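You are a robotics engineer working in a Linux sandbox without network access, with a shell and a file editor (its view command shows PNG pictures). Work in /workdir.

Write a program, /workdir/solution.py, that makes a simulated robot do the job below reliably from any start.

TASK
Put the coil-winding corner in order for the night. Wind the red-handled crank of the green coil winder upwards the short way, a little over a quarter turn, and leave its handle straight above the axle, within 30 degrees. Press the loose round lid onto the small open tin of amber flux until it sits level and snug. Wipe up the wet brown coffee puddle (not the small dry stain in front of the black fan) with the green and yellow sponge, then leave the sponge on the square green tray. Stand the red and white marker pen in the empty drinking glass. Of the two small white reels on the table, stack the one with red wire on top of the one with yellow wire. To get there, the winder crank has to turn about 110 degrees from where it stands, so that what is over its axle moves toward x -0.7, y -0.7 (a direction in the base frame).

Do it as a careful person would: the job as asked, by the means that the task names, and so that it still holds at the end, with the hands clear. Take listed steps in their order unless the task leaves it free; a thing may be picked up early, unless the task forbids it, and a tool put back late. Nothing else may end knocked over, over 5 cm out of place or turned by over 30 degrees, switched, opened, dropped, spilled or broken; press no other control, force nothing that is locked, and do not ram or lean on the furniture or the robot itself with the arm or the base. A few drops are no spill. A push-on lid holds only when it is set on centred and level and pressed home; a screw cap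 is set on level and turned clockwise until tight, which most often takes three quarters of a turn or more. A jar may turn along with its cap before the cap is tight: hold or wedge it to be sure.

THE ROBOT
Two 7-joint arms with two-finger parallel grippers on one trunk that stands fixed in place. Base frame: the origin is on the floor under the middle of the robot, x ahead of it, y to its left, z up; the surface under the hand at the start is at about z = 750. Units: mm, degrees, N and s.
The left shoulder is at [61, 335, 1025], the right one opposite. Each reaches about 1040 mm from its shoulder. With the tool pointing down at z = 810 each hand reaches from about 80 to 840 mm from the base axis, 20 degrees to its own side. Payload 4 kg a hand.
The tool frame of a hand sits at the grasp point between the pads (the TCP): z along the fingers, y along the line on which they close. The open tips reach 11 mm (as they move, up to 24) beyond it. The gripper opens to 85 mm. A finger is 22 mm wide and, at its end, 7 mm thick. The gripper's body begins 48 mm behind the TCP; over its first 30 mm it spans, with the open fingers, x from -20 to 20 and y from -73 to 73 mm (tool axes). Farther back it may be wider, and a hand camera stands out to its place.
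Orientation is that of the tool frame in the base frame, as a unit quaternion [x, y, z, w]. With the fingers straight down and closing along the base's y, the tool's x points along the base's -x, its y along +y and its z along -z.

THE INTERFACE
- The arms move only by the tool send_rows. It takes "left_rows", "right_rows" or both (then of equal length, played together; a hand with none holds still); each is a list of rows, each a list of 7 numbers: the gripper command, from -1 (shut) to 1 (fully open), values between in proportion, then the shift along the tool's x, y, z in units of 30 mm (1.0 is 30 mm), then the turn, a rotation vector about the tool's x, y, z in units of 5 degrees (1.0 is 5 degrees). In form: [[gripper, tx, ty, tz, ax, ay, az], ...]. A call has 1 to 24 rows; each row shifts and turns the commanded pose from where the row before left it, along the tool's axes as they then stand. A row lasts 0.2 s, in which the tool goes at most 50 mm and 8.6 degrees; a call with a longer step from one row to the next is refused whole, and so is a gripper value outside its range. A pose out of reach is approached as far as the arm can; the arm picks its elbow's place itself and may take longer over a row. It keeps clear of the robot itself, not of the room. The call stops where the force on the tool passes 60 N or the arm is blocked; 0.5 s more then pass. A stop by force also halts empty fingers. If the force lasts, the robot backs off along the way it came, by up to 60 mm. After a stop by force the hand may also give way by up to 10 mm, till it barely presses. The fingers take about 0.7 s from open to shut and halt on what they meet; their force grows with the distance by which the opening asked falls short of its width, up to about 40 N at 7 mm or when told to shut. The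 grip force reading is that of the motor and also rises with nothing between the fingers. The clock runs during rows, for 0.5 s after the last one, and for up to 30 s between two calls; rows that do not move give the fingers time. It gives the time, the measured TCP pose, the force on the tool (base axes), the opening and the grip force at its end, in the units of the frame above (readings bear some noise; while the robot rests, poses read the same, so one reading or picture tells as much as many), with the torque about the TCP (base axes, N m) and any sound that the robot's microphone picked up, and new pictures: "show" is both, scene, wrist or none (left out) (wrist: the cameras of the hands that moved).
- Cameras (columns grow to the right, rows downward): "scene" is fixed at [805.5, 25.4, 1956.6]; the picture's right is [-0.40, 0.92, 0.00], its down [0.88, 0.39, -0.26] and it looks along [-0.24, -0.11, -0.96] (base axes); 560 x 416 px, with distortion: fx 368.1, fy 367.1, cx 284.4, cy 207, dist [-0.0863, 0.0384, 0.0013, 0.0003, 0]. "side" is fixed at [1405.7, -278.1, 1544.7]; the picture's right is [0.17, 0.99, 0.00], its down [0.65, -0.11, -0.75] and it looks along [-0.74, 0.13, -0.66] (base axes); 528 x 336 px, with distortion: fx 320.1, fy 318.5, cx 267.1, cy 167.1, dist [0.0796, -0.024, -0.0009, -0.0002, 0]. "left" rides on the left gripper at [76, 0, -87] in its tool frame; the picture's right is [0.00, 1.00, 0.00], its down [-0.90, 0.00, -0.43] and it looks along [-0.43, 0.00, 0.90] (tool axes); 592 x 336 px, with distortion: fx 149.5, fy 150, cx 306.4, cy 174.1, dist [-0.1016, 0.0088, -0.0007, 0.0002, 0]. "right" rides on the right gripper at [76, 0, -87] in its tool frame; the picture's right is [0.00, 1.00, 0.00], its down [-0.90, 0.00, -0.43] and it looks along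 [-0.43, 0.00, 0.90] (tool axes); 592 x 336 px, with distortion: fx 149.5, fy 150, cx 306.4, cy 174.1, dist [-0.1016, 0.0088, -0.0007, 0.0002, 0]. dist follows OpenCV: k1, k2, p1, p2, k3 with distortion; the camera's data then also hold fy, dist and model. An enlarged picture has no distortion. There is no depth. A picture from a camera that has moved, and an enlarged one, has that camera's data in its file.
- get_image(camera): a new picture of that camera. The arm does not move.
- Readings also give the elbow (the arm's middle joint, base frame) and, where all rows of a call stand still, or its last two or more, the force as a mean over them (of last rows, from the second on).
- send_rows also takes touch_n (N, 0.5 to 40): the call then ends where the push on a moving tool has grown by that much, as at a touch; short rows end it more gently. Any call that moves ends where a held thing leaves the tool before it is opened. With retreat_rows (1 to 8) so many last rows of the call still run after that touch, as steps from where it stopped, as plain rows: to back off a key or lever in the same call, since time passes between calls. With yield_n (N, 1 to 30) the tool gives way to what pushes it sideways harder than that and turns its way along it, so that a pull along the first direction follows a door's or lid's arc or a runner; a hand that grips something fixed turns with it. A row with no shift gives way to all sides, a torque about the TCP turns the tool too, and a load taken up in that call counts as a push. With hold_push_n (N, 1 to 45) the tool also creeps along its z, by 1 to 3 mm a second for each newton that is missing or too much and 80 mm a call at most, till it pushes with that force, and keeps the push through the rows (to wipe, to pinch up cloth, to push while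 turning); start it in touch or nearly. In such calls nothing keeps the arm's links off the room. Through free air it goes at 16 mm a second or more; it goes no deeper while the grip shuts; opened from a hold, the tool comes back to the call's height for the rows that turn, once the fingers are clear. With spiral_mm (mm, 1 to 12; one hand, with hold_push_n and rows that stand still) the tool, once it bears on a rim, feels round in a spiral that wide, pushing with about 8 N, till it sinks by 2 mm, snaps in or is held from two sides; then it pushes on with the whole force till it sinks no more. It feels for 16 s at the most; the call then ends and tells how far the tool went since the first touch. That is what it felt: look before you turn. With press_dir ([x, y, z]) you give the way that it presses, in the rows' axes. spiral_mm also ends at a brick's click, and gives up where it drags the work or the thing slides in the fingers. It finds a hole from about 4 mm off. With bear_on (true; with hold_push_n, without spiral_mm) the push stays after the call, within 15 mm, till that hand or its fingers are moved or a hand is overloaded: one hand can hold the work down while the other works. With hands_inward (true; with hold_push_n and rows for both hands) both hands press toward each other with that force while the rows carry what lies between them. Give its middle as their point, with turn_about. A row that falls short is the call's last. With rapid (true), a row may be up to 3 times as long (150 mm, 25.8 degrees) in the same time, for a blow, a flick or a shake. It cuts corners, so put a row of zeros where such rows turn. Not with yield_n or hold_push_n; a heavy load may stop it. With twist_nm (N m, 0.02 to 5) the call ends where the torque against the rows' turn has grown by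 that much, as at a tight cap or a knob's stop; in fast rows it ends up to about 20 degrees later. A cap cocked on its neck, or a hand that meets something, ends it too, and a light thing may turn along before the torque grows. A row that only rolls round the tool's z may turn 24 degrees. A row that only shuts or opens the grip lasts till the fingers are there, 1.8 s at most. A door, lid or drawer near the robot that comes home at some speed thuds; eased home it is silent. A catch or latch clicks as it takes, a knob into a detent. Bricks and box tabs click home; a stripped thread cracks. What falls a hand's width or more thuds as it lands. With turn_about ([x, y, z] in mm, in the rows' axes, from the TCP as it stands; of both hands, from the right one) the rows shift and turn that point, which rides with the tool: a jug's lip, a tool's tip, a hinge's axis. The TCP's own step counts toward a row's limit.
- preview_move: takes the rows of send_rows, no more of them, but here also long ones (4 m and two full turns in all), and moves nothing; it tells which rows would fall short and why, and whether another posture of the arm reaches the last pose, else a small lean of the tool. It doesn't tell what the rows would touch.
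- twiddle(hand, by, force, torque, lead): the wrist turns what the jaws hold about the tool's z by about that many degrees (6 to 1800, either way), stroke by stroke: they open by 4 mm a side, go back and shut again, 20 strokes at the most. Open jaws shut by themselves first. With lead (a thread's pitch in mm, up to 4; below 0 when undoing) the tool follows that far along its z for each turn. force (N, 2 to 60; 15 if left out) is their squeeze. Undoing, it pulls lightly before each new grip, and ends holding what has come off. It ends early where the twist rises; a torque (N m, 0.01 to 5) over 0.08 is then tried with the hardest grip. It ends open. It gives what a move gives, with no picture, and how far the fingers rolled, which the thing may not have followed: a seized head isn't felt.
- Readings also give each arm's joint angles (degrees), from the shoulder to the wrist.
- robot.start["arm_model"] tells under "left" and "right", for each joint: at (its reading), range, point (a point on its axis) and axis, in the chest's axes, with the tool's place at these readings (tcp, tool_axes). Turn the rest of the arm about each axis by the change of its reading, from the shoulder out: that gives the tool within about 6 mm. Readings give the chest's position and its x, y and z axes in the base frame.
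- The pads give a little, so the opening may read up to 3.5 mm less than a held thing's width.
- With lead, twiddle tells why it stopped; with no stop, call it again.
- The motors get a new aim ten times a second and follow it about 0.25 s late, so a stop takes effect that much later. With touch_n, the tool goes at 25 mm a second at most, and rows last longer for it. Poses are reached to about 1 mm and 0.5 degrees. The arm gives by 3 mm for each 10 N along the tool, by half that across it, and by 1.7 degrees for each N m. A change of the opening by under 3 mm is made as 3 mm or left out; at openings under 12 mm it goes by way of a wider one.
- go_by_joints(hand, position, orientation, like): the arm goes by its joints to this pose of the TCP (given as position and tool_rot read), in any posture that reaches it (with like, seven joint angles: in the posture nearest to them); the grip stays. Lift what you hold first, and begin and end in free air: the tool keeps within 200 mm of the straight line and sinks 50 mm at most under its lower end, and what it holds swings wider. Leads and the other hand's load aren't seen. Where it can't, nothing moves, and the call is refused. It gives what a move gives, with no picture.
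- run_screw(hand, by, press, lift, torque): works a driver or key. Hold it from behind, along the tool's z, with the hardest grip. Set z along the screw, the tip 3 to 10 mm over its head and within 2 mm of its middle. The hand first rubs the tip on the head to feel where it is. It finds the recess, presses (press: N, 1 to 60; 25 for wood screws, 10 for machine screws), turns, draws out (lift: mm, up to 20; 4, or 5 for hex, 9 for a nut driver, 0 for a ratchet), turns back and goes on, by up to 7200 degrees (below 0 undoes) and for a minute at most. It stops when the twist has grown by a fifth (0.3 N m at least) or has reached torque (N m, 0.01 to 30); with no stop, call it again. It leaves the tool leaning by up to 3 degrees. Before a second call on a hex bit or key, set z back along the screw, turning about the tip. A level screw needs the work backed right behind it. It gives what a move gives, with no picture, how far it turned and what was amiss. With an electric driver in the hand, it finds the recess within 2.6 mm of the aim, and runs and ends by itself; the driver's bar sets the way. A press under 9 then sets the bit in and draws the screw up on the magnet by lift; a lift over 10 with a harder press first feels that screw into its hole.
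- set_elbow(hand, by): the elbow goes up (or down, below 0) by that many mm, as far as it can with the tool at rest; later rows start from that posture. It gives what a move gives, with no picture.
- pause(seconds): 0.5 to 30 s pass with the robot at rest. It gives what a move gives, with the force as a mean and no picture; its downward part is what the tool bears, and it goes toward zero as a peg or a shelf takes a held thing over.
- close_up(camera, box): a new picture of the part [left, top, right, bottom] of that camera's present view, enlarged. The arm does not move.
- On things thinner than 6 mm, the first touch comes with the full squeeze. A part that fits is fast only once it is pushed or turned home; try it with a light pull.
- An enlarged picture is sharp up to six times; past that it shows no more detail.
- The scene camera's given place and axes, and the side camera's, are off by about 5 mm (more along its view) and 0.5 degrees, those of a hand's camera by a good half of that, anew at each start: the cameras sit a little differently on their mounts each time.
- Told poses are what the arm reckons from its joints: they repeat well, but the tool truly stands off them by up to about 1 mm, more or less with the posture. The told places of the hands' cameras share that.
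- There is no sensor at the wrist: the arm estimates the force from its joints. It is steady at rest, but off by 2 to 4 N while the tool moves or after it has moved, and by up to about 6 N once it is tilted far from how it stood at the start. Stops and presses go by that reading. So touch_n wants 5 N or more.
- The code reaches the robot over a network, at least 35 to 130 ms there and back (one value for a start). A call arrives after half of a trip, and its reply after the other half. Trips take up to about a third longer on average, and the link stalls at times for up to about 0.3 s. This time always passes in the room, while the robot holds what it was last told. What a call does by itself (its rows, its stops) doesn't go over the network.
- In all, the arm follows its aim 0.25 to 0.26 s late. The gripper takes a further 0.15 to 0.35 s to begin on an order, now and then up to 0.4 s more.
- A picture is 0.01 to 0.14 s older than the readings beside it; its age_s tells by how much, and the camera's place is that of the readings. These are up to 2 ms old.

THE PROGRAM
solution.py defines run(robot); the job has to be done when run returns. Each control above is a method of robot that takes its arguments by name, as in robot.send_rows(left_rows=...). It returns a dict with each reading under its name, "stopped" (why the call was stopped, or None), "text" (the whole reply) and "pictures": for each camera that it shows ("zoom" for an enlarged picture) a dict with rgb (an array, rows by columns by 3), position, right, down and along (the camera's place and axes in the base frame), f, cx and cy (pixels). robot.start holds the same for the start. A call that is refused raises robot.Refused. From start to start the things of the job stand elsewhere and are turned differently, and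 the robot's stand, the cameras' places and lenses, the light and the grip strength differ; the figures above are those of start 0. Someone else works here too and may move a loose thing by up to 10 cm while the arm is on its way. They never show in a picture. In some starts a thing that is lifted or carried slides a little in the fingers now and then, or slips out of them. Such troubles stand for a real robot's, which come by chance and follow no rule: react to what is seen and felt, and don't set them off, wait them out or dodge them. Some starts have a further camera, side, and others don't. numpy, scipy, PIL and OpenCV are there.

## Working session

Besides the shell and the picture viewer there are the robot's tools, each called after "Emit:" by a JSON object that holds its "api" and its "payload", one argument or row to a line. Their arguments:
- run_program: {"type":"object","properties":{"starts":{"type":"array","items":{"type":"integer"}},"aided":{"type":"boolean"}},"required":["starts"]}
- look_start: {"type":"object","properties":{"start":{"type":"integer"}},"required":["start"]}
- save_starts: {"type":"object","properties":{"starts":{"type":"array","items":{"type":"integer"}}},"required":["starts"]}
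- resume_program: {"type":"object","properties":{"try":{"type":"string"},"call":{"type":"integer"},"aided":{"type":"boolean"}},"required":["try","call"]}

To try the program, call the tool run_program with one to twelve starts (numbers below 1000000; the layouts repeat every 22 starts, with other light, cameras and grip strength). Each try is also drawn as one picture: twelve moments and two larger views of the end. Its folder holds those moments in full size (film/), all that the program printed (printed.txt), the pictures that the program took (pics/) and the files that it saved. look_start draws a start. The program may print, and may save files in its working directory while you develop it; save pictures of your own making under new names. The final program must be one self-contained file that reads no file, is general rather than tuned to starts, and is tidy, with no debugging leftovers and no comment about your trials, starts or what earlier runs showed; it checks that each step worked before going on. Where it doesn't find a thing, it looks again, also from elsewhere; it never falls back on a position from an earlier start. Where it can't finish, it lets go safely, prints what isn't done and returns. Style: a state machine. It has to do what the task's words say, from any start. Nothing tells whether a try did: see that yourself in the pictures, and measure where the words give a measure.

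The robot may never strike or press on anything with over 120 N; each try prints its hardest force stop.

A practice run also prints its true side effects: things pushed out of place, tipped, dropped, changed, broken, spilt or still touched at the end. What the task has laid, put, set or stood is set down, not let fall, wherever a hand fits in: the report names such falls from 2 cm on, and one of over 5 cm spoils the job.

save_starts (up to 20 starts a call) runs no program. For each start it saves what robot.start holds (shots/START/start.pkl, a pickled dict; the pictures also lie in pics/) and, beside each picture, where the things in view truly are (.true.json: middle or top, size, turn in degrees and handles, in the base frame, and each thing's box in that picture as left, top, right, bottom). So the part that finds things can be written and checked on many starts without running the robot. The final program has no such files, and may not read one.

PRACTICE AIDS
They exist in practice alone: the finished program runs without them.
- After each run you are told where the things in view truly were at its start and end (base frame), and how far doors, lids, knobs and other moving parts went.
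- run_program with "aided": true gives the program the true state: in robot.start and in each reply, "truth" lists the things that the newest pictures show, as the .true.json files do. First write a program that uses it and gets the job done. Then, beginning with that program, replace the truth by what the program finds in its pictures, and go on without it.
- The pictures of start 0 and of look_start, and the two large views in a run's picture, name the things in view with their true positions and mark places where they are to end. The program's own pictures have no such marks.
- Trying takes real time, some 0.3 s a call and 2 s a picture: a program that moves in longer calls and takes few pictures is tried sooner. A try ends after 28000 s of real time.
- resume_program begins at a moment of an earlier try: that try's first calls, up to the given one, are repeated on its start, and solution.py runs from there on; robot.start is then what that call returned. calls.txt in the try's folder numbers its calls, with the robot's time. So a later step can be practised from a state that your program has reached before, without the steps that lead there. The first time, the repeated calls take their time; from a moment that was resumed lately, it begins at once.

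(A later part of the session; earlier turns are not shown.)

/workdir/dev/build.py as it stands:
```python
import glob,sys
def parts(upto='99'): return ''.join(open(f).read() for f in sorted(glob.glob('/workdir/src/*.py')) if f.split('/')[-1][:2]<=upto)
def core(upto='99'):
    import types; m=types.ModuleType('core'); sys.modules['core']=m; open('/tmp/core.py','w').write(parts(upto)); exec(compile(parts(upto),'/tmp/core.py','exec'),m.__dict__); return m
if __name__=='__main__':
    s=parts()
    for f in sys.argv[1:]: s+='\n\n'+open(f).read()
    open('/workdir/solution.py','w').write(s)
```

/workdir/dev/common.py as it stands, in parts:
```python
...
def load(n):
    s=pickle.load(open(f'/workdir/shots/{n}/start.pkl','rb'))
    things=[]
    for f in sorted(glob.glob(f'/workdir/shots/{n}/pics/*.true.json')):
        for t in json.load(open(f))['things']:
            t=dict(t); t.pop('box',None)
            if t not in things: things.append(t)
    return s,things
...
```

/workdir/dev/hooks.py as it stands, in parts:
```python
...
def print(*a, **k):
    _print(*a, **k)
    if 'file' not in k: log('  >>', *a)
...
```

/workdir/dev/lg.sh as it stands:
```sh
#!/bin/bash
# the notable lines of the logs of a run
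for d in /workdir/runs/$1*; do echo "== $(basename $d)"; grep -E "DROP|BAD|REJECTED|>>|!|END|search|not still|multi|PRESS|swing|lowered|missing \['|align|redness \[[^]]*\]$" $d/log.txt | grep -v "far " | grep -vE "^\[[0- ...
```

View /workdir/view/z.png

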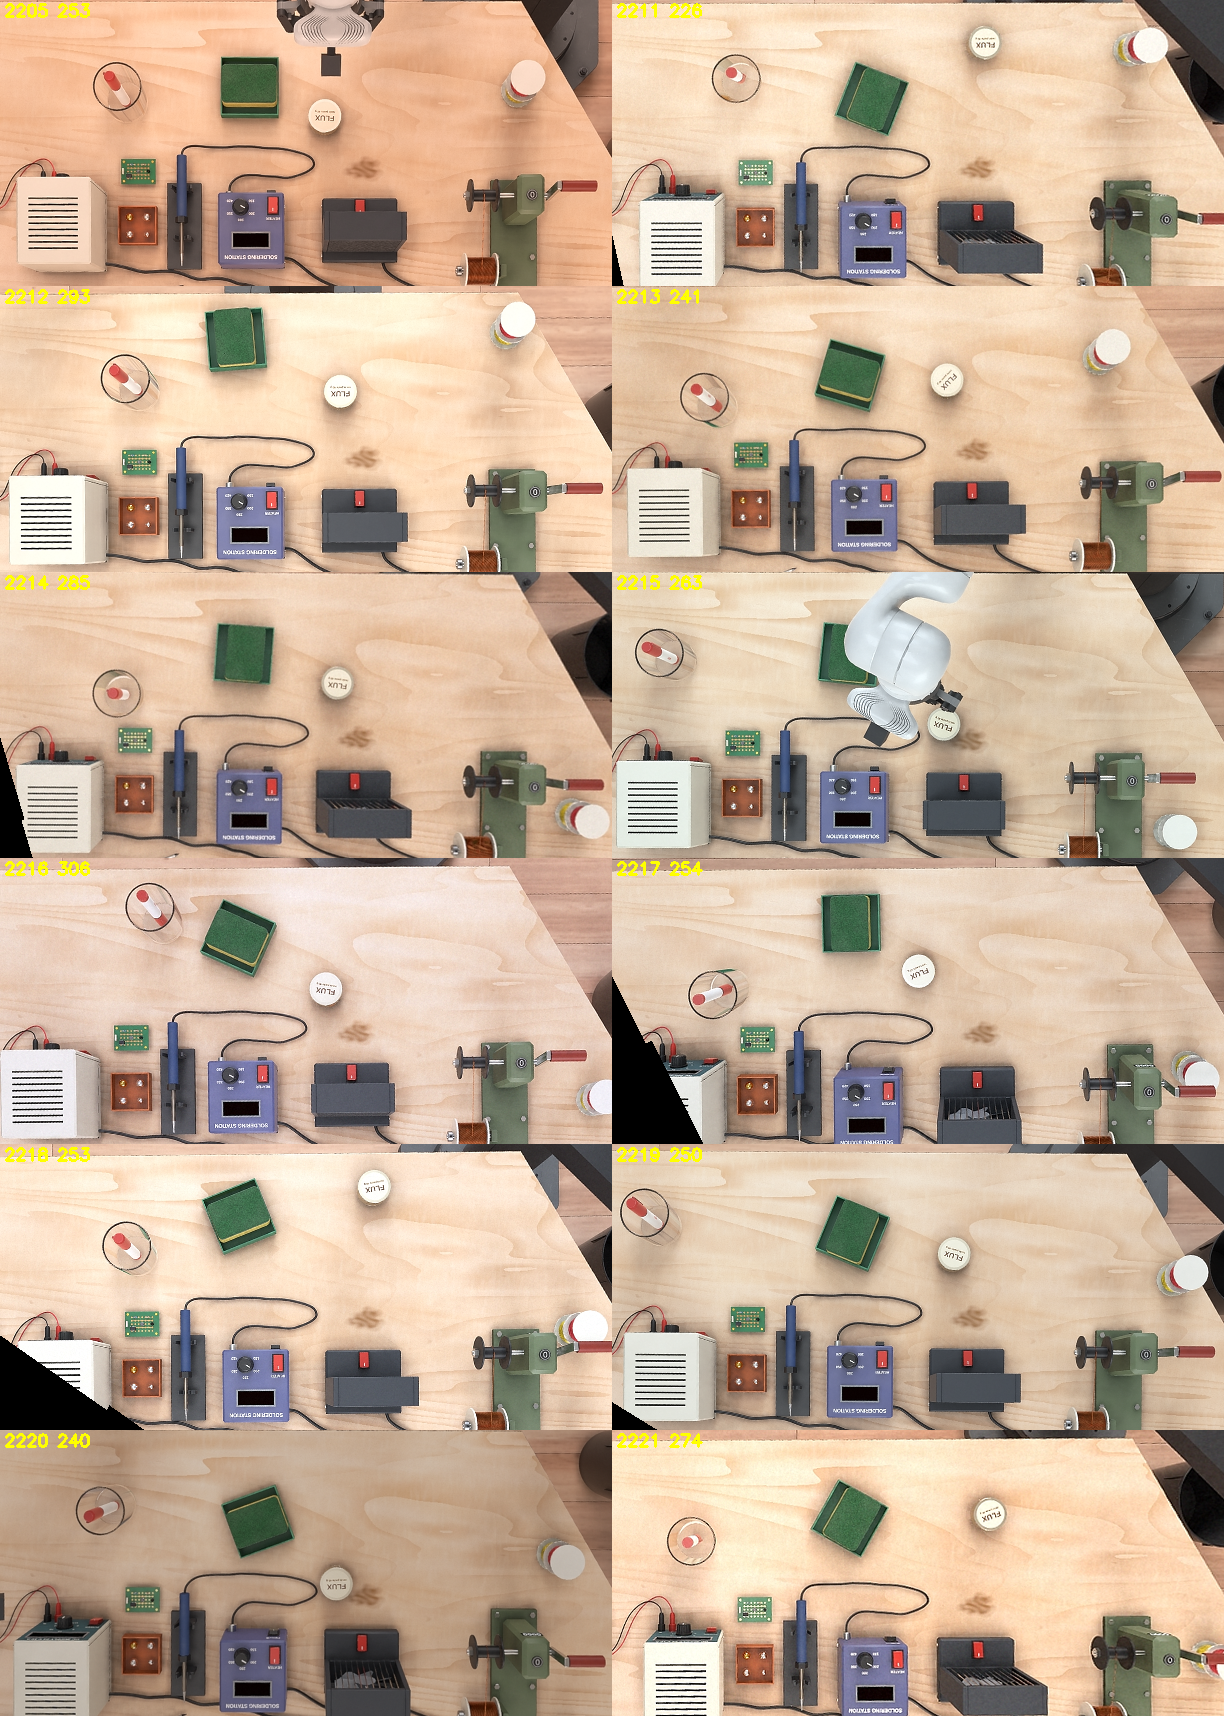

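```bash
cd /workdir/dev; python3 build.py hooks.py; cat kin.py; cat kall.sh
```

```text
"""kinematic stand-in for the robot, to test plans and routes offline"""
from truth import *
import sys, time, io
C=build.core('99'); LOG=[]
C.log=lambda *a:None
class Refused(Exception): pass
class Kin:
    Refused=Refused
    def __init__(s,n):
        s.start=load(n)[0]; s.t=0; s.st={k:v for k,v in s.start.items() if k not in('pictures','arm_model')}
        s.K={h:C.Linkage(s.start['arm_model'][h],s.start['chest position']) for h in('left','right')}
        for k in s.K.values(): k.SWIVELS=np.arange(-90.,91,3)
        s.swings=0; s.mingap={}
    def pose(s,h): return C.Pose(np.array(s.st[h+'_position']),C.Rotation.from_quat(s.st[h+'_tool_rot']).as_matrix())
    def ik(s,h,P,q):
        (Q,),(st,)=s.K[h].postures(*C.stacked([P])); k=s.K[h]
        ok=((Q>k.low)&(Q<k.high)).all(1)
        d=np.abs(Q-q)[:,3:].max(1); c=np.where(ok,np.linalg.norm((Q-q)[:,3:],axis=1)+3*np.minimum(st,12),np.inf); i=c.argmin()
        return Q[i] if ok[i] and d[i]<45 else None
    def sim(s,h,rows):
        P=s.pose(h); q=np.array(s.st[h+'_joint angles']); out=[]
        for r in rows:
            N=C.Pose(P.p+P.R@np.array(r[1:4])*30,P.R@C.Rotation.from_rotvec(np.array(r[4:])*5,degrees=True).as_matrix())
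            for M in C.between(P,N,25,4) or [N]:
                q2=s.ik(h,M,q)
                if q2 is None: return out,False
                q=q2
            P=N; out.append((P,q))
        return out,True
    def put(s,h,P,q):
        s.st[h+'_position']=P.p.tolist(); s.st[h+'_tool_rot']=C.Rotation.from_matrix(P.R).as_quat().tolist(); s.st[h+'_joint angles']=q.tolist()
    def reply(s): s.st['t']=s.t; return dict(s.st,text='',stopped=None)
    def preview_move(s,**k):
        (key,rows),=k.items(); return dict(text='ok' if s.sim(key[:-5],rows)[1] else 'fall short')
    def send_rows(s,touch_n=None,**k):
        (key,rows),=k.items(); h=key[:-5]
        for r in rows: assert np.linalg.norm(r[1:4])*30<=50 and np.linalg.norm(r[4:])*5<=8.6,r
        out,ok=s.sim(h,rows); s.t+=0.2*len(rows)+0.5
        if not ok: LOG.append('short')
        if out: s.put(h,*out[-1])
        L=s.job.hand.load
        if L and out: s.mingap[L.name[:3]]=max(s.mingap.get(L.name[:3],0),*[round(C.chained(P,L.pose).p[2]-750) for P,_ in out])
        w=(rows[-1][0]+1)*42.5; hand=s.job.hand; W=0
        if w in(44,0,12) or abs(w-44)<.01 or abs(w-12)<.01:
            W=18 if w<13 else 46 if (hand.load and hand.load.name=='sponge') or ('sponge' in s.job.bench.poses and C.apart(s.pose(h).p,s.job.bench.poses['sponge'].p)<30) else 58
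        s.st[h+'_grip_width']=max(w,W); s.st[h+'_finger_force']=20 if W else 0
        return s.reply()
    def go_by_joints(s,hand,position,orientation,like):
        s.swings+=1; LOG.append('SWING'+('+load' if s.job.hand.load else '')); s.t+=6
        s.put(hand,C.Pose(np.array(position),C.Rotation.from_quat(orientation).as_matrix()),np.array(like)); return s.reply()
class Eyes:
    def __init__(s,link,hands,bench):
        s.bench=bench; P=layout(C,N); bench.crank=P.pop('crank'); bench.poses.update(P); w=P['winder']; bench.clutter=BoxClutter(C,w); s.link=link
        c=w.p+w.R@[-260,-156,0]; bench.wet=np.array([c+r*C.level(a) for r in(12,25,38) for a in range(0,360,30)]); s.wiped=0; s.spill_zone=1; s.cameras={h:h for h in hands}
    def get_bearings(s): pass
    doubtful=[]; ruled_out=[]
    def survey(s): pass
    def missing(s): return []
    def has_found_all(s): return True
    def let_be(s,*a): pass
    def tell_reels_apart(s): return True
    def relocate(s,name,hand):
        if name=='lid' and s.bench.is_over_home('lid'): s.link.heard='snap'; s.bench.poses['lid']=among0(C.home_poses(s.bench,'lid'))
        elif name in C.HOMES and s.bench.is_over_home(name): s.bench.poses[name]=among0(C.home_poses(s.bench,name))
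        return 0
    def look_in_hand(s,hand): pass
    def note_wet_places(s,cam): s.wiped+=1; s.bench.wet=s.bench.wet if s.wiped==1 else s.bench.wet[:0]
among0=lambda P:C.among(P,0)
C.Eyes=Eyes
_take=C.plan_transfer
def pt(hands,S,H,*a):
    v=_take(hands,S,H,*a)
    if v:
        R=v.goal.R; LOG.append(f"{S.name[:3]}:{v.hand.side[0]} p{-np.degrees(np.arcsin(R[2,0])):.0f} r{np.degrees(np.arcsin(R[2,1])):.0f} c{v.cost:.0f} g{S.hand_room.hand_gap(v.goal,S.opening):.0f}"+(' F' if v.posture[5]<0 else ''))
    return v
C.plan_transfer=pt
_rise=C.Hand.rise
C.Hand.rise=lambda s,r:(LOG.append('RISE'+('+load' if s.load else '')),_rise(s,r))
C.print=lambda *a:LOG.append('<'+' '.join(map(str,a))+'>') if not LOG or LOG.count('<'+' '.join(map(str,a))+'>')<1 else None
if __name__=='__main__':
  for N in (map(int,sys.argv[1:]) if len(sys.argv)>1 else range(22)):
    LOG.clear(); r=Kin(N); t=time.time(); r.job=C.Job(r); r.job.run()
    print(N,f't{r.t:.0f} cpu{time.time()-t:.0f}',' | '.join(LOG),list(r.mingap.values()),flush=True)
(timeout 570 python3 kin.py 0 1 2 3 4 5 6 7 8 9 10 > /tmp/a.txt 2>&1 & timeout 570 python3 kin.py 11 12 13 14 15 16 17 18 19 20 21 > /tmp/b.txt 2>&1; wait); cat /tmp/a.txt /tmp/b.txt | sed 's/p-0 r0 //g; s/p0 r0 //g'
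```

Emit:
{"api": "run_program", "payload": {
  "starts": [2212,2214,2216,2221],
  "aided": true
}}

```text
start 2212: the program ran to its end; ended at 369 s after 264 calls; force stops 0; side effects: none; picture: runs/030_start2212/film.png
truly, at the start (base frame, mm): winder crank middle [606.0, 363.0, 839.0], turned to 70.0 degrees (shut 0.0, open 360.0); flux tin middle [411.0, 78.0, 761.0], turned -92.0 degrees; sponge middle [456.0, 184.0, 766.0]; pin tray middle [314.0, -104.0, 760.0], turned 94.0 degrees; marker pen middle [384.0, -403.0, 759.0], turned -17.0 degrees; rinsing glass middle [404.0, -275.0, 796.0], turned -14.0 degrees; wire reel middle [617.0, 311.0, 768.0], turned 162.0 degrees; wire reel middle [303.0, 373.0, 768.0], turned -139.0 degrees; counter reset button middle [595.0, 380.0, 876.0], slid to -0.0 (shut 0.0, open 2.0); flux tin lid middle [310.0, 50.0, 754.0], turned -90.0 degrees; soldering station heater switch middle [603.0, -38.0, 829.0], turned to 8.0 degrees (shut 8.0, open -8.0); soldering iron cord middle [511.0, -75.0, 757.0]; heat dial middle [605.0, -92.0, 834.0], turned to -60.0 degrees (shut -120.0, open 120.0); soldering station power switch middle [576.0, -42.0, 786.0], turned to 8.0 degrees (shut 8.0, open -8.0); fan rotor middle [646.0, 110.0, 842.0], turned to 0.0 degrees (shut 0.0, open 360.0); fume fan switch middle [598.0, 110.0, 780.0], turned to 8.0 degrees (shut 8.0, open -8.0)
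truly, at the end (base frame, mm): winder crank middle [590.0, 363.0, 862.0], turned to 181.7 degrees (shut 0.0, open 360.0); flux tin middle [412.0, 79.0, 761.0], turned -92.0 degrees; sponge middle [317.0, -105.0, 768.0]; pin tray middle [316.0, -104.0, 760.0], turned 94.0 degrees; marker pen middle [403.0, -276.0, 829.0], turned -72.0 degrees; rinsing glass middle [404.0, -275.0, 796.0], turned -14.0 degrees; wire reel middle [303.0, 373.0, 804.0], turned -160.0 degrees; wire reel middle [303.0, 373.0, 768.0], turned -139.0 degrees; counter reset button middle [595.0, 380.0, 876.0], slid to -0.0 (shut 0.0, open 2.0); arm switch middle [535.0, -578.0, 800.0], turned to 8.0 degrees (shut 8.0, open -8.0); auto switch middle [535.0, -612.0, 800.0], turned to 8.0 degrees (shut 8.0, open -8.0); driver power plug middle [603.0, -576.0, 817.0], turned -90.0 degrees; volts dial middle [556.0, -394.0, 805.0], turned to 0.0 degrees (shut -120.0, open 120.0); power lead middle [570.0, -512.0, 788.0]; power lead middle [568.0, -501.0, 786.0]; fire button middle [535.0, -647.0, 797.0], slid to -0.0 (shut 0.0, open 2.0)
truly, parts that move: winder crank turns from 0 (shut) to 360 (open) degrees: 70 at the start, 69.9 to 182.7 on the way, 181.7 at the end; counter reset button slides from 0 (shut) to 2 (open) mm: -0 at the start, -0 to -0 on the way, -0 at the end; soldering station heater switch turns from 8 (shut) to -8 (open) degrees: 8 at the start, 8 to 8 on the way, 8 at the end; heat dial turns from -120 (shut) to 120 (open) degrees: -60 at the start, -60 to -60 on the way, -60 at the end; soldering station power switch turns from 8 (shut) to -8 (open) degrees: 8 at the start, 8 to 8 on the way, 8 at the end; fan rotor turns from 0 (shut) to 360 (open) degrees: 0 at the start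, 0 to 0 on the way, 0 at the end; fume fan switch turns from 8 (shut) to -8 (open) degrees: 8 at the start, 8 to 8 on the way, 8 at the end; arm switch turns from 8 (shut) to -8 (open) degrees: 8 at the start, 8 to 8 on the way, 8 at the end
SEARCH: there is no clear way for the left hand

start 2214: the program ran to its end; ended at 345 s after 242 calls; force stops 0; side effects: none; picture: runs/030_start2214/film.png
truly, at the start (base frame, mm): winder crank middle [561.0, 297.0, 839.0], turned to 70.0 degrees (shut 0.0, open 360.0); flux tin middle [633.0, -32.0, 761.0], turned -133.0 degrees; sponge middle [587.0, 50.0, 766.0]; pin tray middle [715.0, -181.0, 760.0], turned -48.0 degrees; marker pen middle [882.0, -396.0, 759.0], turned 178.0 degrees; rinsing glass middle [915.0, -280.0, 796.0], turned 134.0 degrees; wire reel middle [663.0, 87.0, 768.0], turned -31.0 degrees; wire reel middle [498.0, 433.0, 768.0], turned -69.0 degrees; counter reset button middle [541.0, 301.0, 876.0], slid to -0.0 (shut 0.0, open 2.0); copper wire spool middle [673.0, 331.0, 812.0], turned to 0.0 degrees (shut 0.0, open 360.0); fan rotor middle [768.0, 146.0, 842.0], turned to 0.0 degrees (shut 0.0, open 360.0); flux tin lid middle [573.0, -134.0, 754.0], turned -45.0 degrees
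truly, at the end (base frame, mm): winder crank middle [549.0, 285.0, 862.0], turned to 182.1 degrees (shut 0.0, open 360.0); flux tin middle [633.0, -32.0, 761.0], turned -132.0 degrees; sponge middle [714.0, -182.0, 768.0]; pin tray middle [715.0, -181.0, 760.0], turned -48.0 degrees; marker pen middle [918.0, -281.0, 829.0], turned 50.0 degrees; rinsing glass middle [915.0, -280.0, 796.0], turned 134.0 degrees; wire reel middle [498.0, 433.0, 804.0], turned 75.0 degrees; wire reel middle [498.0, 433.0, 768.0], turned -69.0 degrees; counter reset button middle [541.0, 301.0, 876.0], slid to -0.0 (shut 0.0, open 2.0); alcohol dispenser middle [615.0, 502.0, 793.0], turned -45.0 degrees; copper wire spool middle [673.0, 331.0, 812.0], turned to 27.9 degrees (shut 0.0, open 360.0); fume fan plug middle [756.0, 500.0, 795.0], turned -45.0 degrees
truly, parts that move: winder crank turns from 0 (shut) to 360 (open) degrees: 70 at the start, 69.9 to 182.1 on the way, 182.1 at the end; counter reset button slides from 0 (shut) to 2 (open) mm: -0 at the start, -0 to -0 on the way, -0 at the end; copper wire spool turns from 0 (shut) to 360 (open) degrees: 0 at the start, 0 to 27.9 on the way, 27.9 at the end; fan rotor turns from 0 (shut) to 360 (open) degrees: 0 at the start, 0 to 0 on the way, 0 at the end; fume fan switch turns from 8 (shut) to -8 (open) degrees: 8 at the start, 8 to 8 on the way, 8 at the end; soldering station heater switch turns from 8 (shut) to -8 (open) degrees: 8 at the start, 8 to 8 on the way, 8 at the end; heat dial turns from -120 (shut) to 120 (open) degrees: -60 at the start, -60 to -60 on the way, -60 at the end; volts dial turns from -120 (shut) to 120 (open) degrees: 0 at the start, 0 to 0 on the way, 0 at the end

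start 2216: the program ran to its end; ended at 305 s after 224 calls; force stops 0; side effects: none; picture: runs/030_start2216/film.png
truly, at the start (base frame, mm): winder crank middle [806.0, 163.0, 839.0], turned to 70.0 degrees (shut 0.0, open 360.0); flux tin middle [649.0, -134.0, 761.0], turned 94.0 degrees; sponge middle [656.0, -19.0, 766.0]; pin tray middle [559.0, -284.0, 760.0], turned -115.0 degrees; marker pen middle [576.0, -566.0, 759.0], turned 46.0 degrees; rinsing glass middle [529.0, -418.0, 796.0], turned -25.0 degrees; wire reel middle [828.0, 90.0, 768.0], turned 121.0 degrees; wire reel middle [847.0, 337.0, 768.0], turned -173.0 degrees; flux tin lid middle [510.0, -150.0, 754.0], turned -90.0 degrees; soldering iron cord middle [711.0, -275.0, 757.0]
truly, at the end (base frame, mm): winder crank middle [791.0, 163.0, 862.0], turned to 175.8 degrees (shut 0.0, open 360.0); flux tin middle [650.0, -134.0, 761.0], turned 94.0 degrees; sponge middle [558.0, -281.0, 768.0]; pin tray middle [557.0, -283.0, 760.0], turned -115.0 degrees; marker pen middle [530.0, -416.0, 829.0], turned 61.0 degrees; rinsing glass middle [529.0, -418.0, 796.0], turned -24.0 degrees; wire reel middle [847.0, 336.0, 804.0], turned 69.0 degrees; wire reel middle [847.0, 337.0, 768.0], turned -173.0 degrees
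truly, parts that move: winder crank turns from 0 (shut) to 360 (open) degrees: 70 at the start, 69.7 to 180.4 on the way, 175.8 at the end; heat dial turns from -120 (shut) to 120 (open) degrees: -60 at the start, -60 to -60 on the way, -60 at the end; soldering station heater switch turns from 8 (shut) to -8 (open) degrees: 8 at the start, 8 to 8 on the way, 8 at the end; fan rotor turns from 0 (shut) to 360 (open) degrees: 0 at the start, 0 to 0 on the way, 0 at the end; soldering station power switch turns from 8 (shut) to -8 (open) degrees: 8 at the start, 8 to 8 on the way, 8 at the end; counter reset button slides from 0 (shut) to 2 (open) mm: -0 at the start, -0 to -0 on the way, -0 at the end; copper wire spool turns from 0 (shut) to 360 (open) degrees: 0 at the start, 0 to 28.2 on the way, 28.2 at the end; fume fan switch turns from 8 (shut) to -8 (open) degrees: 8 at the start, 8 to 8 on the way, 8 at the end

start 2221: the program ran to its end; ended at 329 s after 234 calls; force stops 0; side effects: none; picture: runs/030_start2221/film.png
truly, at the start (base frame, mm): winder crank middle [525.0, 261.0, 839.0], turned to 70.0 degrees (shut 0.0, open 360.0); flux tin middle [516.0, -72.0, 761.0], turned -60.0 degrees; sponge middle [568.0, 21.0, 766.0]; pin tray middle [694.0, -238.0, 760.0], turned 106.0 degrees; marker pen middle [696.0, -394.0, 759.0], turned -47.0 degrees; rinsing glass middle [907.0, -403.0, 796.0], turned 102.0 degrees; wire reel middle [568.0, 203.0, 768.0], turned -97.0 degrees; wire reel middle [385.0, 340.0, 768.0], turned -68.0 degrees; counter reset button middle [505.0, 265.0, 876.0], slid to -0.0 (shut 0.0, open 2.0); flux tin lid middle [537.0, -169.0, 754.0], turned -45.0 degrees; copper wire spool middle [638.0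, 296.0, 812.0], turned to 0.0 degrees (shut 0.0, open 360.0); fan rotor middle [733.0, 111.0, 842.0], turned to 0.0 degrees (shut 0.0, open 360.0)
truly, at the end (base frame, mm): winder crank middle [514.0, 250.0, 862.0], turned to 179.6 degrees (shut 0.0, open 360.0); flux tin middle [515.0, -73.0, 761.0], turned -60.0 degrees; sponge middle [692.0, -236.0, 768.0]; pin tray middle [692.0, -238.0, 760.0], turned 105.0 degrees; marker pen middle [905.0, -401.0, 829.0], turned -49.0 degrees; rinsing glass middle [907.0, -403.0, 796.0], turned 102.0 degrees; wire reel middle [386.0, 340.0, 804.0], turned 91.0 degrees; wire reel middle [385.0, 340.0, 768.0], turned -68.0 degrees; counter reset button middle [505.0, 265.0, 876.0], slid to -0.0 (shut 0.0, open 2.0); alcohol dispenser middle [580.0, 467.0, 793.0], turned -45.0 degrees; copper wire spool middle [638.0, 296.0, 812.0], turned to 25.9 degrees (shut 0.0, open 360.0); fume fan plug middle [720.0, 465.0, 795.0], turned -45.0 degrees
truly, parts that move: winder crank turns from 0 (shut) to 360 (open) degrees: 70 at the start, 70 to 179.6 on the way, 179.6 at the end; counter reset button slides from 0 (shut) to 2 (open) mm: -0 at the start, -0 to -0 on the way, -0 at the end; copper wire spool turns from 0 (shut) to 360 (open) degrees: 0 at the start, 0 to 25.9 on the way, 25.9 at the end; fan rotor turns from 0 (shut) to 360 (open) degrees: 0 at the start, 0 to 0 on the way, 0 at the end; fume fan switch turns from 8 (shut) to -8 (open) degrees: 8 at the start, 8 to 8 on the way, 8 at the end; heat dial turns from -120 (shut) to 120 (open) degrees: -60 at the start, -60 to -60 on the way, -60 at the end; soldering station heater switch turns from 8 (shut) to -8 (open) degrees: 8 at the start, 8 to 8 on the way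, 8 at the end; soldering station power switch turns from 8 (shut) to -8 (open) degrees: 8 at the start, 8 to 8 on the way, 8 at the end
```

```bash
cd /workdir/dev; python3 build.py; ./lg.sh 030; grep -n -B3 -A14 "grip pen" ../runs/030_start2214/log.txt | head -50; cat > picsheet.py <<'EOF'
import glob, json, cv2, numpy as np, sys
d,a,b=sys.argv[1],int(sys.argv[2]),int(sys.argv[3]); W=int(sys.argv[4]) if len(sys.argv)>4 else 320; cols=1280//W
T=[]
for f in sorted(glob.glob(f'/workdir/runs/{d}/pics/*_zoom.json')):
    k=int(f[-13:-10]); j=json.load(open(f))
    if a<=k<=b and j['position'][2]<1500:
        print(k,np.round(j['position']).astype(int).tolist(),end='; ')
        im=cv2.imread(f[:-4]+'png'); im=cv2.resize(im,(W,W*336//592),interpolation=cv2.INTER_AREA); cv2.putText(im,str(k),(4,18),0,0.6,(0,255,255),2); T.append(im)
while len(T)%cols: T.append(0*T[0])
cv2.imwrite('/workdir/view/z.png',np.vstack([np.hstack(T[i:i+cols]) for i in range(0,len(T),cols)]))
EOF
python3 picsheet.py 029_start2221 205 273
```

```text
== 030_start2212
align 6 [0.7, -0.4, -0.1] 0.29| 12 check lid s w0.70 o0.60 c0.92 s1.00 REJECTED [310.0, 49.0, 750.0]| 13 check lid s w0.52 o0.38 c0.79 s1.00 REJECTED [778.0, -521.0, 750.0]| search lid scene False 14| search yellow reel scene False 18|[7] survey missing ['lid', 'yellow reel'] doubts [] wet 1095 redness [-0.12, 0.0]| search lid left [309.0, 48.0, 750.0] 20| search yellow reel left False 21| search yellow reel left False 22| search yellow reel left False 23| search yellow reel right False 24| swing-rise left | swing left 6s | >> SEARCH: there is no clear way for the left hand| swing-rise left | swing left 7s | search yellow reel right False 25| search yellow reel left False 26| 27 check yellow reel r w0.37 o0.33 c0.44 s1.00 e[207.4, -828.2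, 11.0] REJECTED [811.0, -518.0, 779.0]| search yellow reel right False 28| search yellow reel left [617.0, 312.0, 750.0] 30| lowered lid -5.6 snap| lowered sponge -4.2 snap| lowered pen 0.4 snap| redness [-0.35, 0.41]| lowered red reel -1.2 snap|END t=368 real=622 cpu=77 []|
== 030_start2214
align 3 [1.1, 1.6, 4.1] 0.9| lowered lid -4.8 | PRESS| lowered sponge -4.3 snap| lowered pen 0.8 snap| redness [0.22, -0.29]| lowered red reel -0.1 snap| not still there: pen w0.91 o0.87 c1.00 s1.00|END t=345 real=579 cpu=66 []|
== 030_start2216
align 6 [1.6, 3.0, 3.9] 0.83| 13 check lid s w0.68 o0.57 c0.89 s1.00 REJECTED [510.0, -149.0, 750.0]| 14 check lid s w0.46 o0.19 c1.00 s1.00 REJECTED [404.0, -152.0, 750.0]| search lid scene False 15|[6] survey missing ['lid'] doubts [] wet 1033 redness [-0.06, 0.0]| search lid right [510.0, -151.0, 750.0] 21| lowered lid -5.3 snap| lowered sponge -4.6 snap| lowered pen 1.3 snap| redness [-0.29, 0.27]| swing-rise left LOADED| lowered red reel -0.3 snap|END t=304 real=484 cpu=60 []|
== 030_start2221
align 4 [0.0, -1.6, 4.0] 0.34| search yellow reel scene False 15|[8] survey missing ['yellow reel'] doubts [] wet 1107 redness [-0.24, 0.0]| search yellow reel left False 16| search yellow reel right False 17| search yellow reel right [569.0, 202.0, 750.0] 19| lowered lid -4.4 snap| lowered sponge -4.0 snap| lowered pen 0.7 snap| redness [-0.47, 0.29]| lowered red reel 0.0 snap|END t=328 real=529 cpu=78 []|
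57-[204] TAKE_PEN
58-  36 look pen r w0.85 o0.80 c0.93 s1.00 e[0.9, 0.2, 0.0] 
59-  37 look pen r w0.84 o0.79 c0.92 s1.00 e[0.9, -0.2, 0.0] 
60:  grip pen right p-15 r-0 cost0.3 gap38
61-  38 held pen w0.87 o0.82 c0.97 s0.81  by [-0.9, 0.5, -1.4] 0deg e[-0.3, -0.3, -1.0] tilt1
62-  39 look glass r w0.81 o0.81 c0.81 s0.87 e[0.9, 2.3, -0.0] 
63-  40 held pen w0.81 o0.74 c0.94 s0.82  by [-0.3, -0.1, 1.6] 2deg e[-0.9, 1.2, 0.4] tilt90
64-  41 look glass r w0.98 o0.98 c0.98 s0.60 e[-1.0, -0.9, -0.0] 
65-  lowered pen 0.8  snap
66-  42 look pen r w0.95 o0.93 c1.00 s1.00 e[3.6, 3.9, 0.7] tilt90 
67-[256] TAKE_REEL
68-  43 look yellow reel l w0.79 o0.79 c0.78 s1.00 e[-0.1, 0.6, -0.0] 
69-  44 look red reel r w0.77 o0.81 c0.70 s1.00 e[-0.3, 0.5, 0.0] 
70-  redness [0.22, -0.29]
71-  45 look red reel l w0.79 o0.80 c0.76 s1.00 e[0.2, -0.2, 0.0] 
72-  46 look red reel l w0.73 o0.81 c0.57 s1.00 e[0.3, 0.5, 0.0] 
73-  grip red reel left p20 r0 cost1.2 gap16
74-  47 held red reel w0.68 o0.85 c0.35 s0.91  by [-0.4, -0.3, 0.7] 0deg e[-0.4, -0.6, 0.2] tilt1
205 [898, -401, 990]; 210 [804, -462, 931]; 211 [804, -462, 931]; 222 [889, -405, 1078]; 228 [457, 88, 962]; 235 [385, 473, 926]; 236 [385, 473, 926]; 237 [385, 473, 926]; 240 [487, 497, 927]; 246 [554, 15, 845]; 248 [555, 55, 812]; 254 [553, 21, 811]; 259 [470, 492, 917]; 262 [471, 493, 845]; 263 [471, 493, 845]; 271 [422, 457, 998]; 
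```

View /workdir/view/z.png

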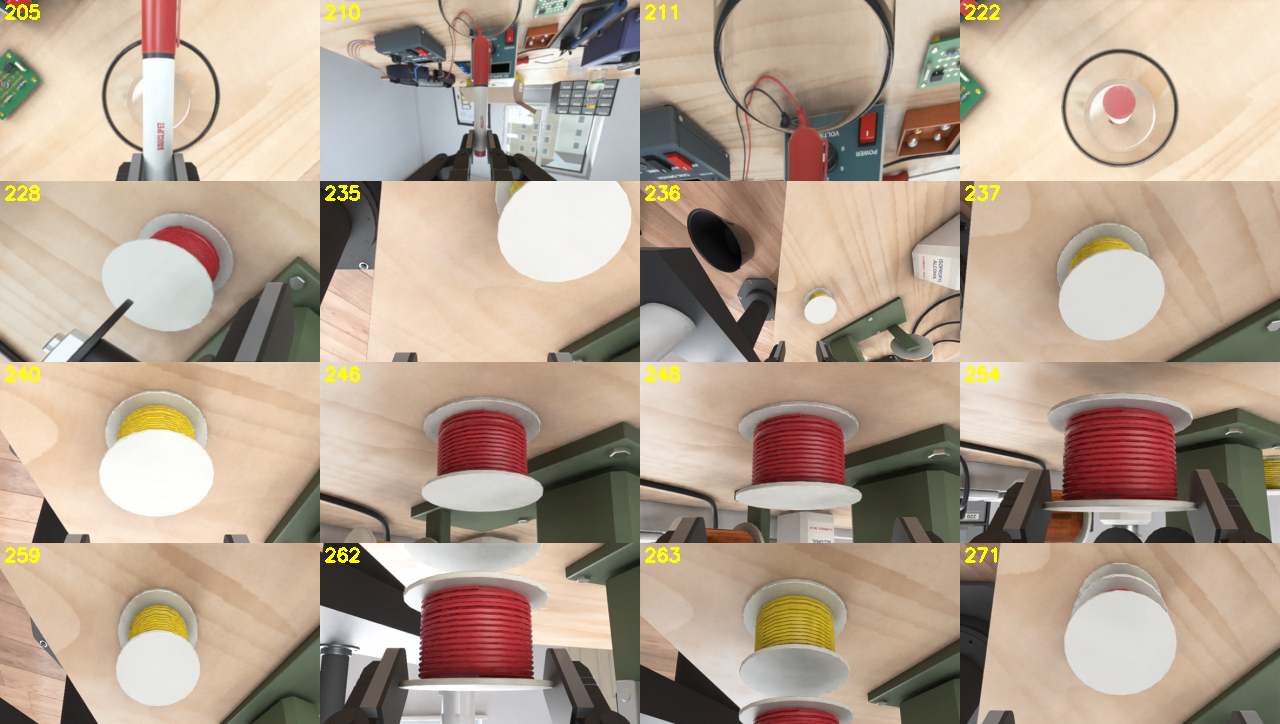

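```bash
cd /workdir; md5sum solution.py bak/solution_1205.py; wc -l solution.py; python3 -m py_compile solution.py && echo compiled; grep -nE "open\(|pickle|np\.load|imread|imwrite|np\.save|truth|aided|DEBUG|debug|TODO|XXX" solution.py | head -30; echo ---; grep -nEi "#.*(start [0-9]|trial|earlier run|tried|run [0-9]|layout)" solution.py | head; echo ---; sed -n 1,60p solution.py
```

```text
b96e568ff16cd82ca4e4bd5dde78f280  solution.py
b96e568ff16cd82ca4e4bd5dde78f280  bak/solution_1205.py
2385 solution.py
compiled
---
---
"""Puts the coil-winding corner in order: crank up, lid on, puddle wiped, pen in the glass, reels stacked."""
from collections import namedtuple
from dataclasses import dataclass, replace
from enum import Enum, auto
from functools import cached_property
from itertools import chain, combinations, product

import cv2
import numpy as np
from scipy import ndimage, optimize, spatial
from scipy.spatial.transform import Rotation

# Lengths are in mm, angles in degrees, forces in N; places are in the base frame.
TABLE = 750.0
UP = np.array([0.0, 0.0, 1.0])


# ---------------------------------------------------------------- geometry

Pose = namedtuple("Pose", "p R")
POINTING_DOWN = np.diag([-1.0, 1.0, -1.0])


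def wrap(angle):
    return (angle + 180.0) % 360.0 - 180.0


def heading(vector):
    return np.degrees(np.arctan2(vector[..., 1], vector[..., 0]))


def level(angle):
    """The level unit vector with this heading."""
    angle = np.radians(angle)
    return np.stack([np.cos(angle), np.sin(angle), np.zeros_like(angle)], -1)


def at_height(place, z):
    return np.array([place[0], place[1], z], float)


def apart(a, b):
    """Distance over the table."""
    return float(np.hypot(a[0] - b[0], a[1] - b[1]))


def are_near(points, others, within):
    """Which points lie within a distance of one of the others."""
    return spatial.KDTree(others).query(points, distance_upper_bound=within)[0] < within


def turn(axis, angle):
    """Rotation matrices about the x, y or z axis (0, 1, 2), for any array of angles."""
    angle = np.radians(angle)
    i, j = (axis + 1) % 3, (axis + 2) % 3
    matrix = np.zeros(np.shape(angle) + (3, 3))
    matrix[..., axis, axis] = 1.0
    matrix[..., i, i] = matrix[..., j, j] = np.cos(angle)
    matrix[..., j, i] = np.sin(angle)
    matrix[..., i, j] = -np.sin(angle)
```

```bash
cd /workdir; ls; grep -n "^def \|^class " solution.py | wc -l; tail -120 solution.py
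```

```text
__pycache__
bak
dev
pics
runs
shots
solution.py
src
start0
view
104
        hand = visit.hand
        hand.move(visit.short_of_goal(False, 34.0)[-1], within=1.0)
        if hand.feel(visit.goal) and not hand.is_at(visit.goal, 4.0):
            hand.dead_ends.append(visit.posture)
            raise Setback(f"the fingers met something beside the {name}")
        hand.set_opening(kind.squeeze)
        if not kind.held_at(hand.width, hand.reading("finger_force")):
            raise Setback(f"the {name} is not between the fingers")
        bench.forget(name)
        bench.dropped.discard(name)
        hand.load = Load(name, shifted(visit.load.pose, kind.sag * UP))
        self.way_back = visit.way_out(True)
        self.back_out()
        self.eyes.look_in_hand(hand)

    def approach(self, name, on_the_way):
        """Brings open fingers close to a thing, starting afresh whenever it turns out to have been moved."""
        bench = self.bench
        for _ in range(5):
            source = source_stop(bench, name)
            visit = plan_transfer(self.hands, source, home_stop(bench, name), on_the_way)
            if visit is None:
                for doubted in (name, HOMES[name]):
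                    self.inspect(doubted)
                raise Setback(f"no hand can get at the {name}")
            hand = self.use(visit.hand)
            hand.set_opening(source.opening)
            hand.travel(visit.way_in(False), visit.posture, bench.room())
            if self.eyes.relocate(name, hand) > SMALL_SHIFT:
                continue
            visit = source_stop(bench, name).corrected(visit, visit.load)
            self.way_back = visit.way_out(False)
            hand.move(*visit.short_of_goal(False, 38.0), step=15.0)
            if self.eyes.relocate(name, hand) <= SMALL_SHIFT:
                return source_stop(bench, name).corrected(visit, visit.load)
            self.back_out()
        raise Setback(f"the {name} does not stay put")

    def bring_home(self):
        """Carries the load to just above its place, which it looks at first."""
        hand, bench, name = self.hand, self.bench, self.hand.load.name
        for _ in range(5):
            visit = home_stop(bench, name).best_visit(hand, inverted(hand.load.pose))
            if visit is None:
                raise Setback(f"the {hand.side} hand cannot get at the {HOMES[name]}")
            was = bench.poses[HOMES[name]]
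            self.inspect(HOMES[name], None if name == "pen" else visit.goal.R[None])
            if shift_between(HOMES[name], was, bench.poses[HOMES[name]]) > SMALL_SHIFT:
                continue
            visit = home_stop(bench, name).corrected(visit, hand.load)
            hand.travel(visit.way_in(True), visit.posture, bench.room())
            self.eyes.look_in_hand(hand)
            shift = self.eyes.relocate(HOMES[name], hand)
            fresh = home_stop(bench, name).corrected(visit, hand.load)
            turned, gone = angle_between(fresh.goal.R, visit.goal.R), np.linalg.norm(fresh.goal.p - visit.goal.p)
            if shift <= SMALL_SHIFT and turned < 8 and gone < 12:
                self.way_back = fresh.way_out(True)
                hand.move(*fresh.short_of_goal(True, 45.0)[:-1], step=12.0, within=1.0)
                return fresh
        raise Setback(f"the {name} and the {HOMES[name]} do not stay put")

    def lower(self, visit, leeway, beyond, force):
        """Lowers the load until it bears on something, which must be no more than `leeway` above where it should."""
        hand = self.hand
        if hand.feel(shifted(visit.goal, leeway * UP)):
            raise Setback(f"the {visit.load.name} met something on its way down")
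        deepest = shifted(visit.goal, -beyond * UP)
        hand.feel(deepest, force=force, step=0.8 if force > 10 else 1.2)
        if force < 10 and hand.pose.p[2] > visit.goal.p[2] + 3:
            # So light a touch may have been no more than the error of the force reading.
            hand.feel(deepest, force=force, step=1.2)

    def set_home(self, leeway, beyond, force=5.0):
        visit = self.bring_home()
        self.lower(visit, leeway, beyond, force)
        self.let_go(visit)
        self.check(visit.load.name)

    def let_go(self, visit):
        hand = self.hand
        load, hand.load = hand.load, None
        self.bench.poses[load.name] = chained(hand.pose, load.pose)
        self.way_back = [shifted(hand.pose, offset) for offset in visit.empty_way]
        hand.set_opening(KINDS[load.name].release)
        if load.name == "sponge":
            # The tray's wall leaves the fingers little room; above it they can let the sponge spring back fully.
            hand.move(shifted(hand.pose, 8 * UP))
            hand.set_opening(85.0)
        self.back_out()

    def put_back(self):
        """Sets the load down on a free part of the table; a reel that has swung round may have to lie on its side."""
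        hand, name = self.hand, self.hand.load.name
        self.eyes.look_in_hand(hand)
        for rest in (UPRIGHT, ON_ITS_SIDE) if name in REELS else (UPRIGHT,):
            if visit := free_stop(self.bench, name, hand.pose.p, rest).best_visit(hand, inverted(hand.load.pose)):
                hand.travel(visit.way_in(True), visit.posture, self.bench.room())
                hand.feel(shifted(visit.goal, -15 * UP), force=5.0, step=1.5)
                self.let_go(visit)
                self.bench.forget(name)
                return
        raise Setback(f"there is no place for the {name}")

    def rub(self, stroke):
        """Wipes there and back, with the sponge pressed lightly onto the table."""
        hand = self.hand
        hand.travel([shifted(stroke.start, 35 * UP), stroke.start, stroke.end], stroke.posture, self.bench.room())
        self.way_back = [shifted(stroke.start, 45 * UP)]
        if not hand.feel(shifted(stroke.start, 6 * UP)):
            hand.feel(shifted(stroke.start, -8 * UP), force=5.0, step=1.0)
        sink = (hand.pose.p[2] - stroke.start.p[2]) * UP
        for end in (stroke.end, stroke.start):
            if hand.play(hand.path([shifted(end, sink)], 10.0)):
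                raise Setback("the sponge met something")
        self.back_out()
        self.eyes.look_in_hand(hand)


def run(robot):
    Job(robot).run()
```

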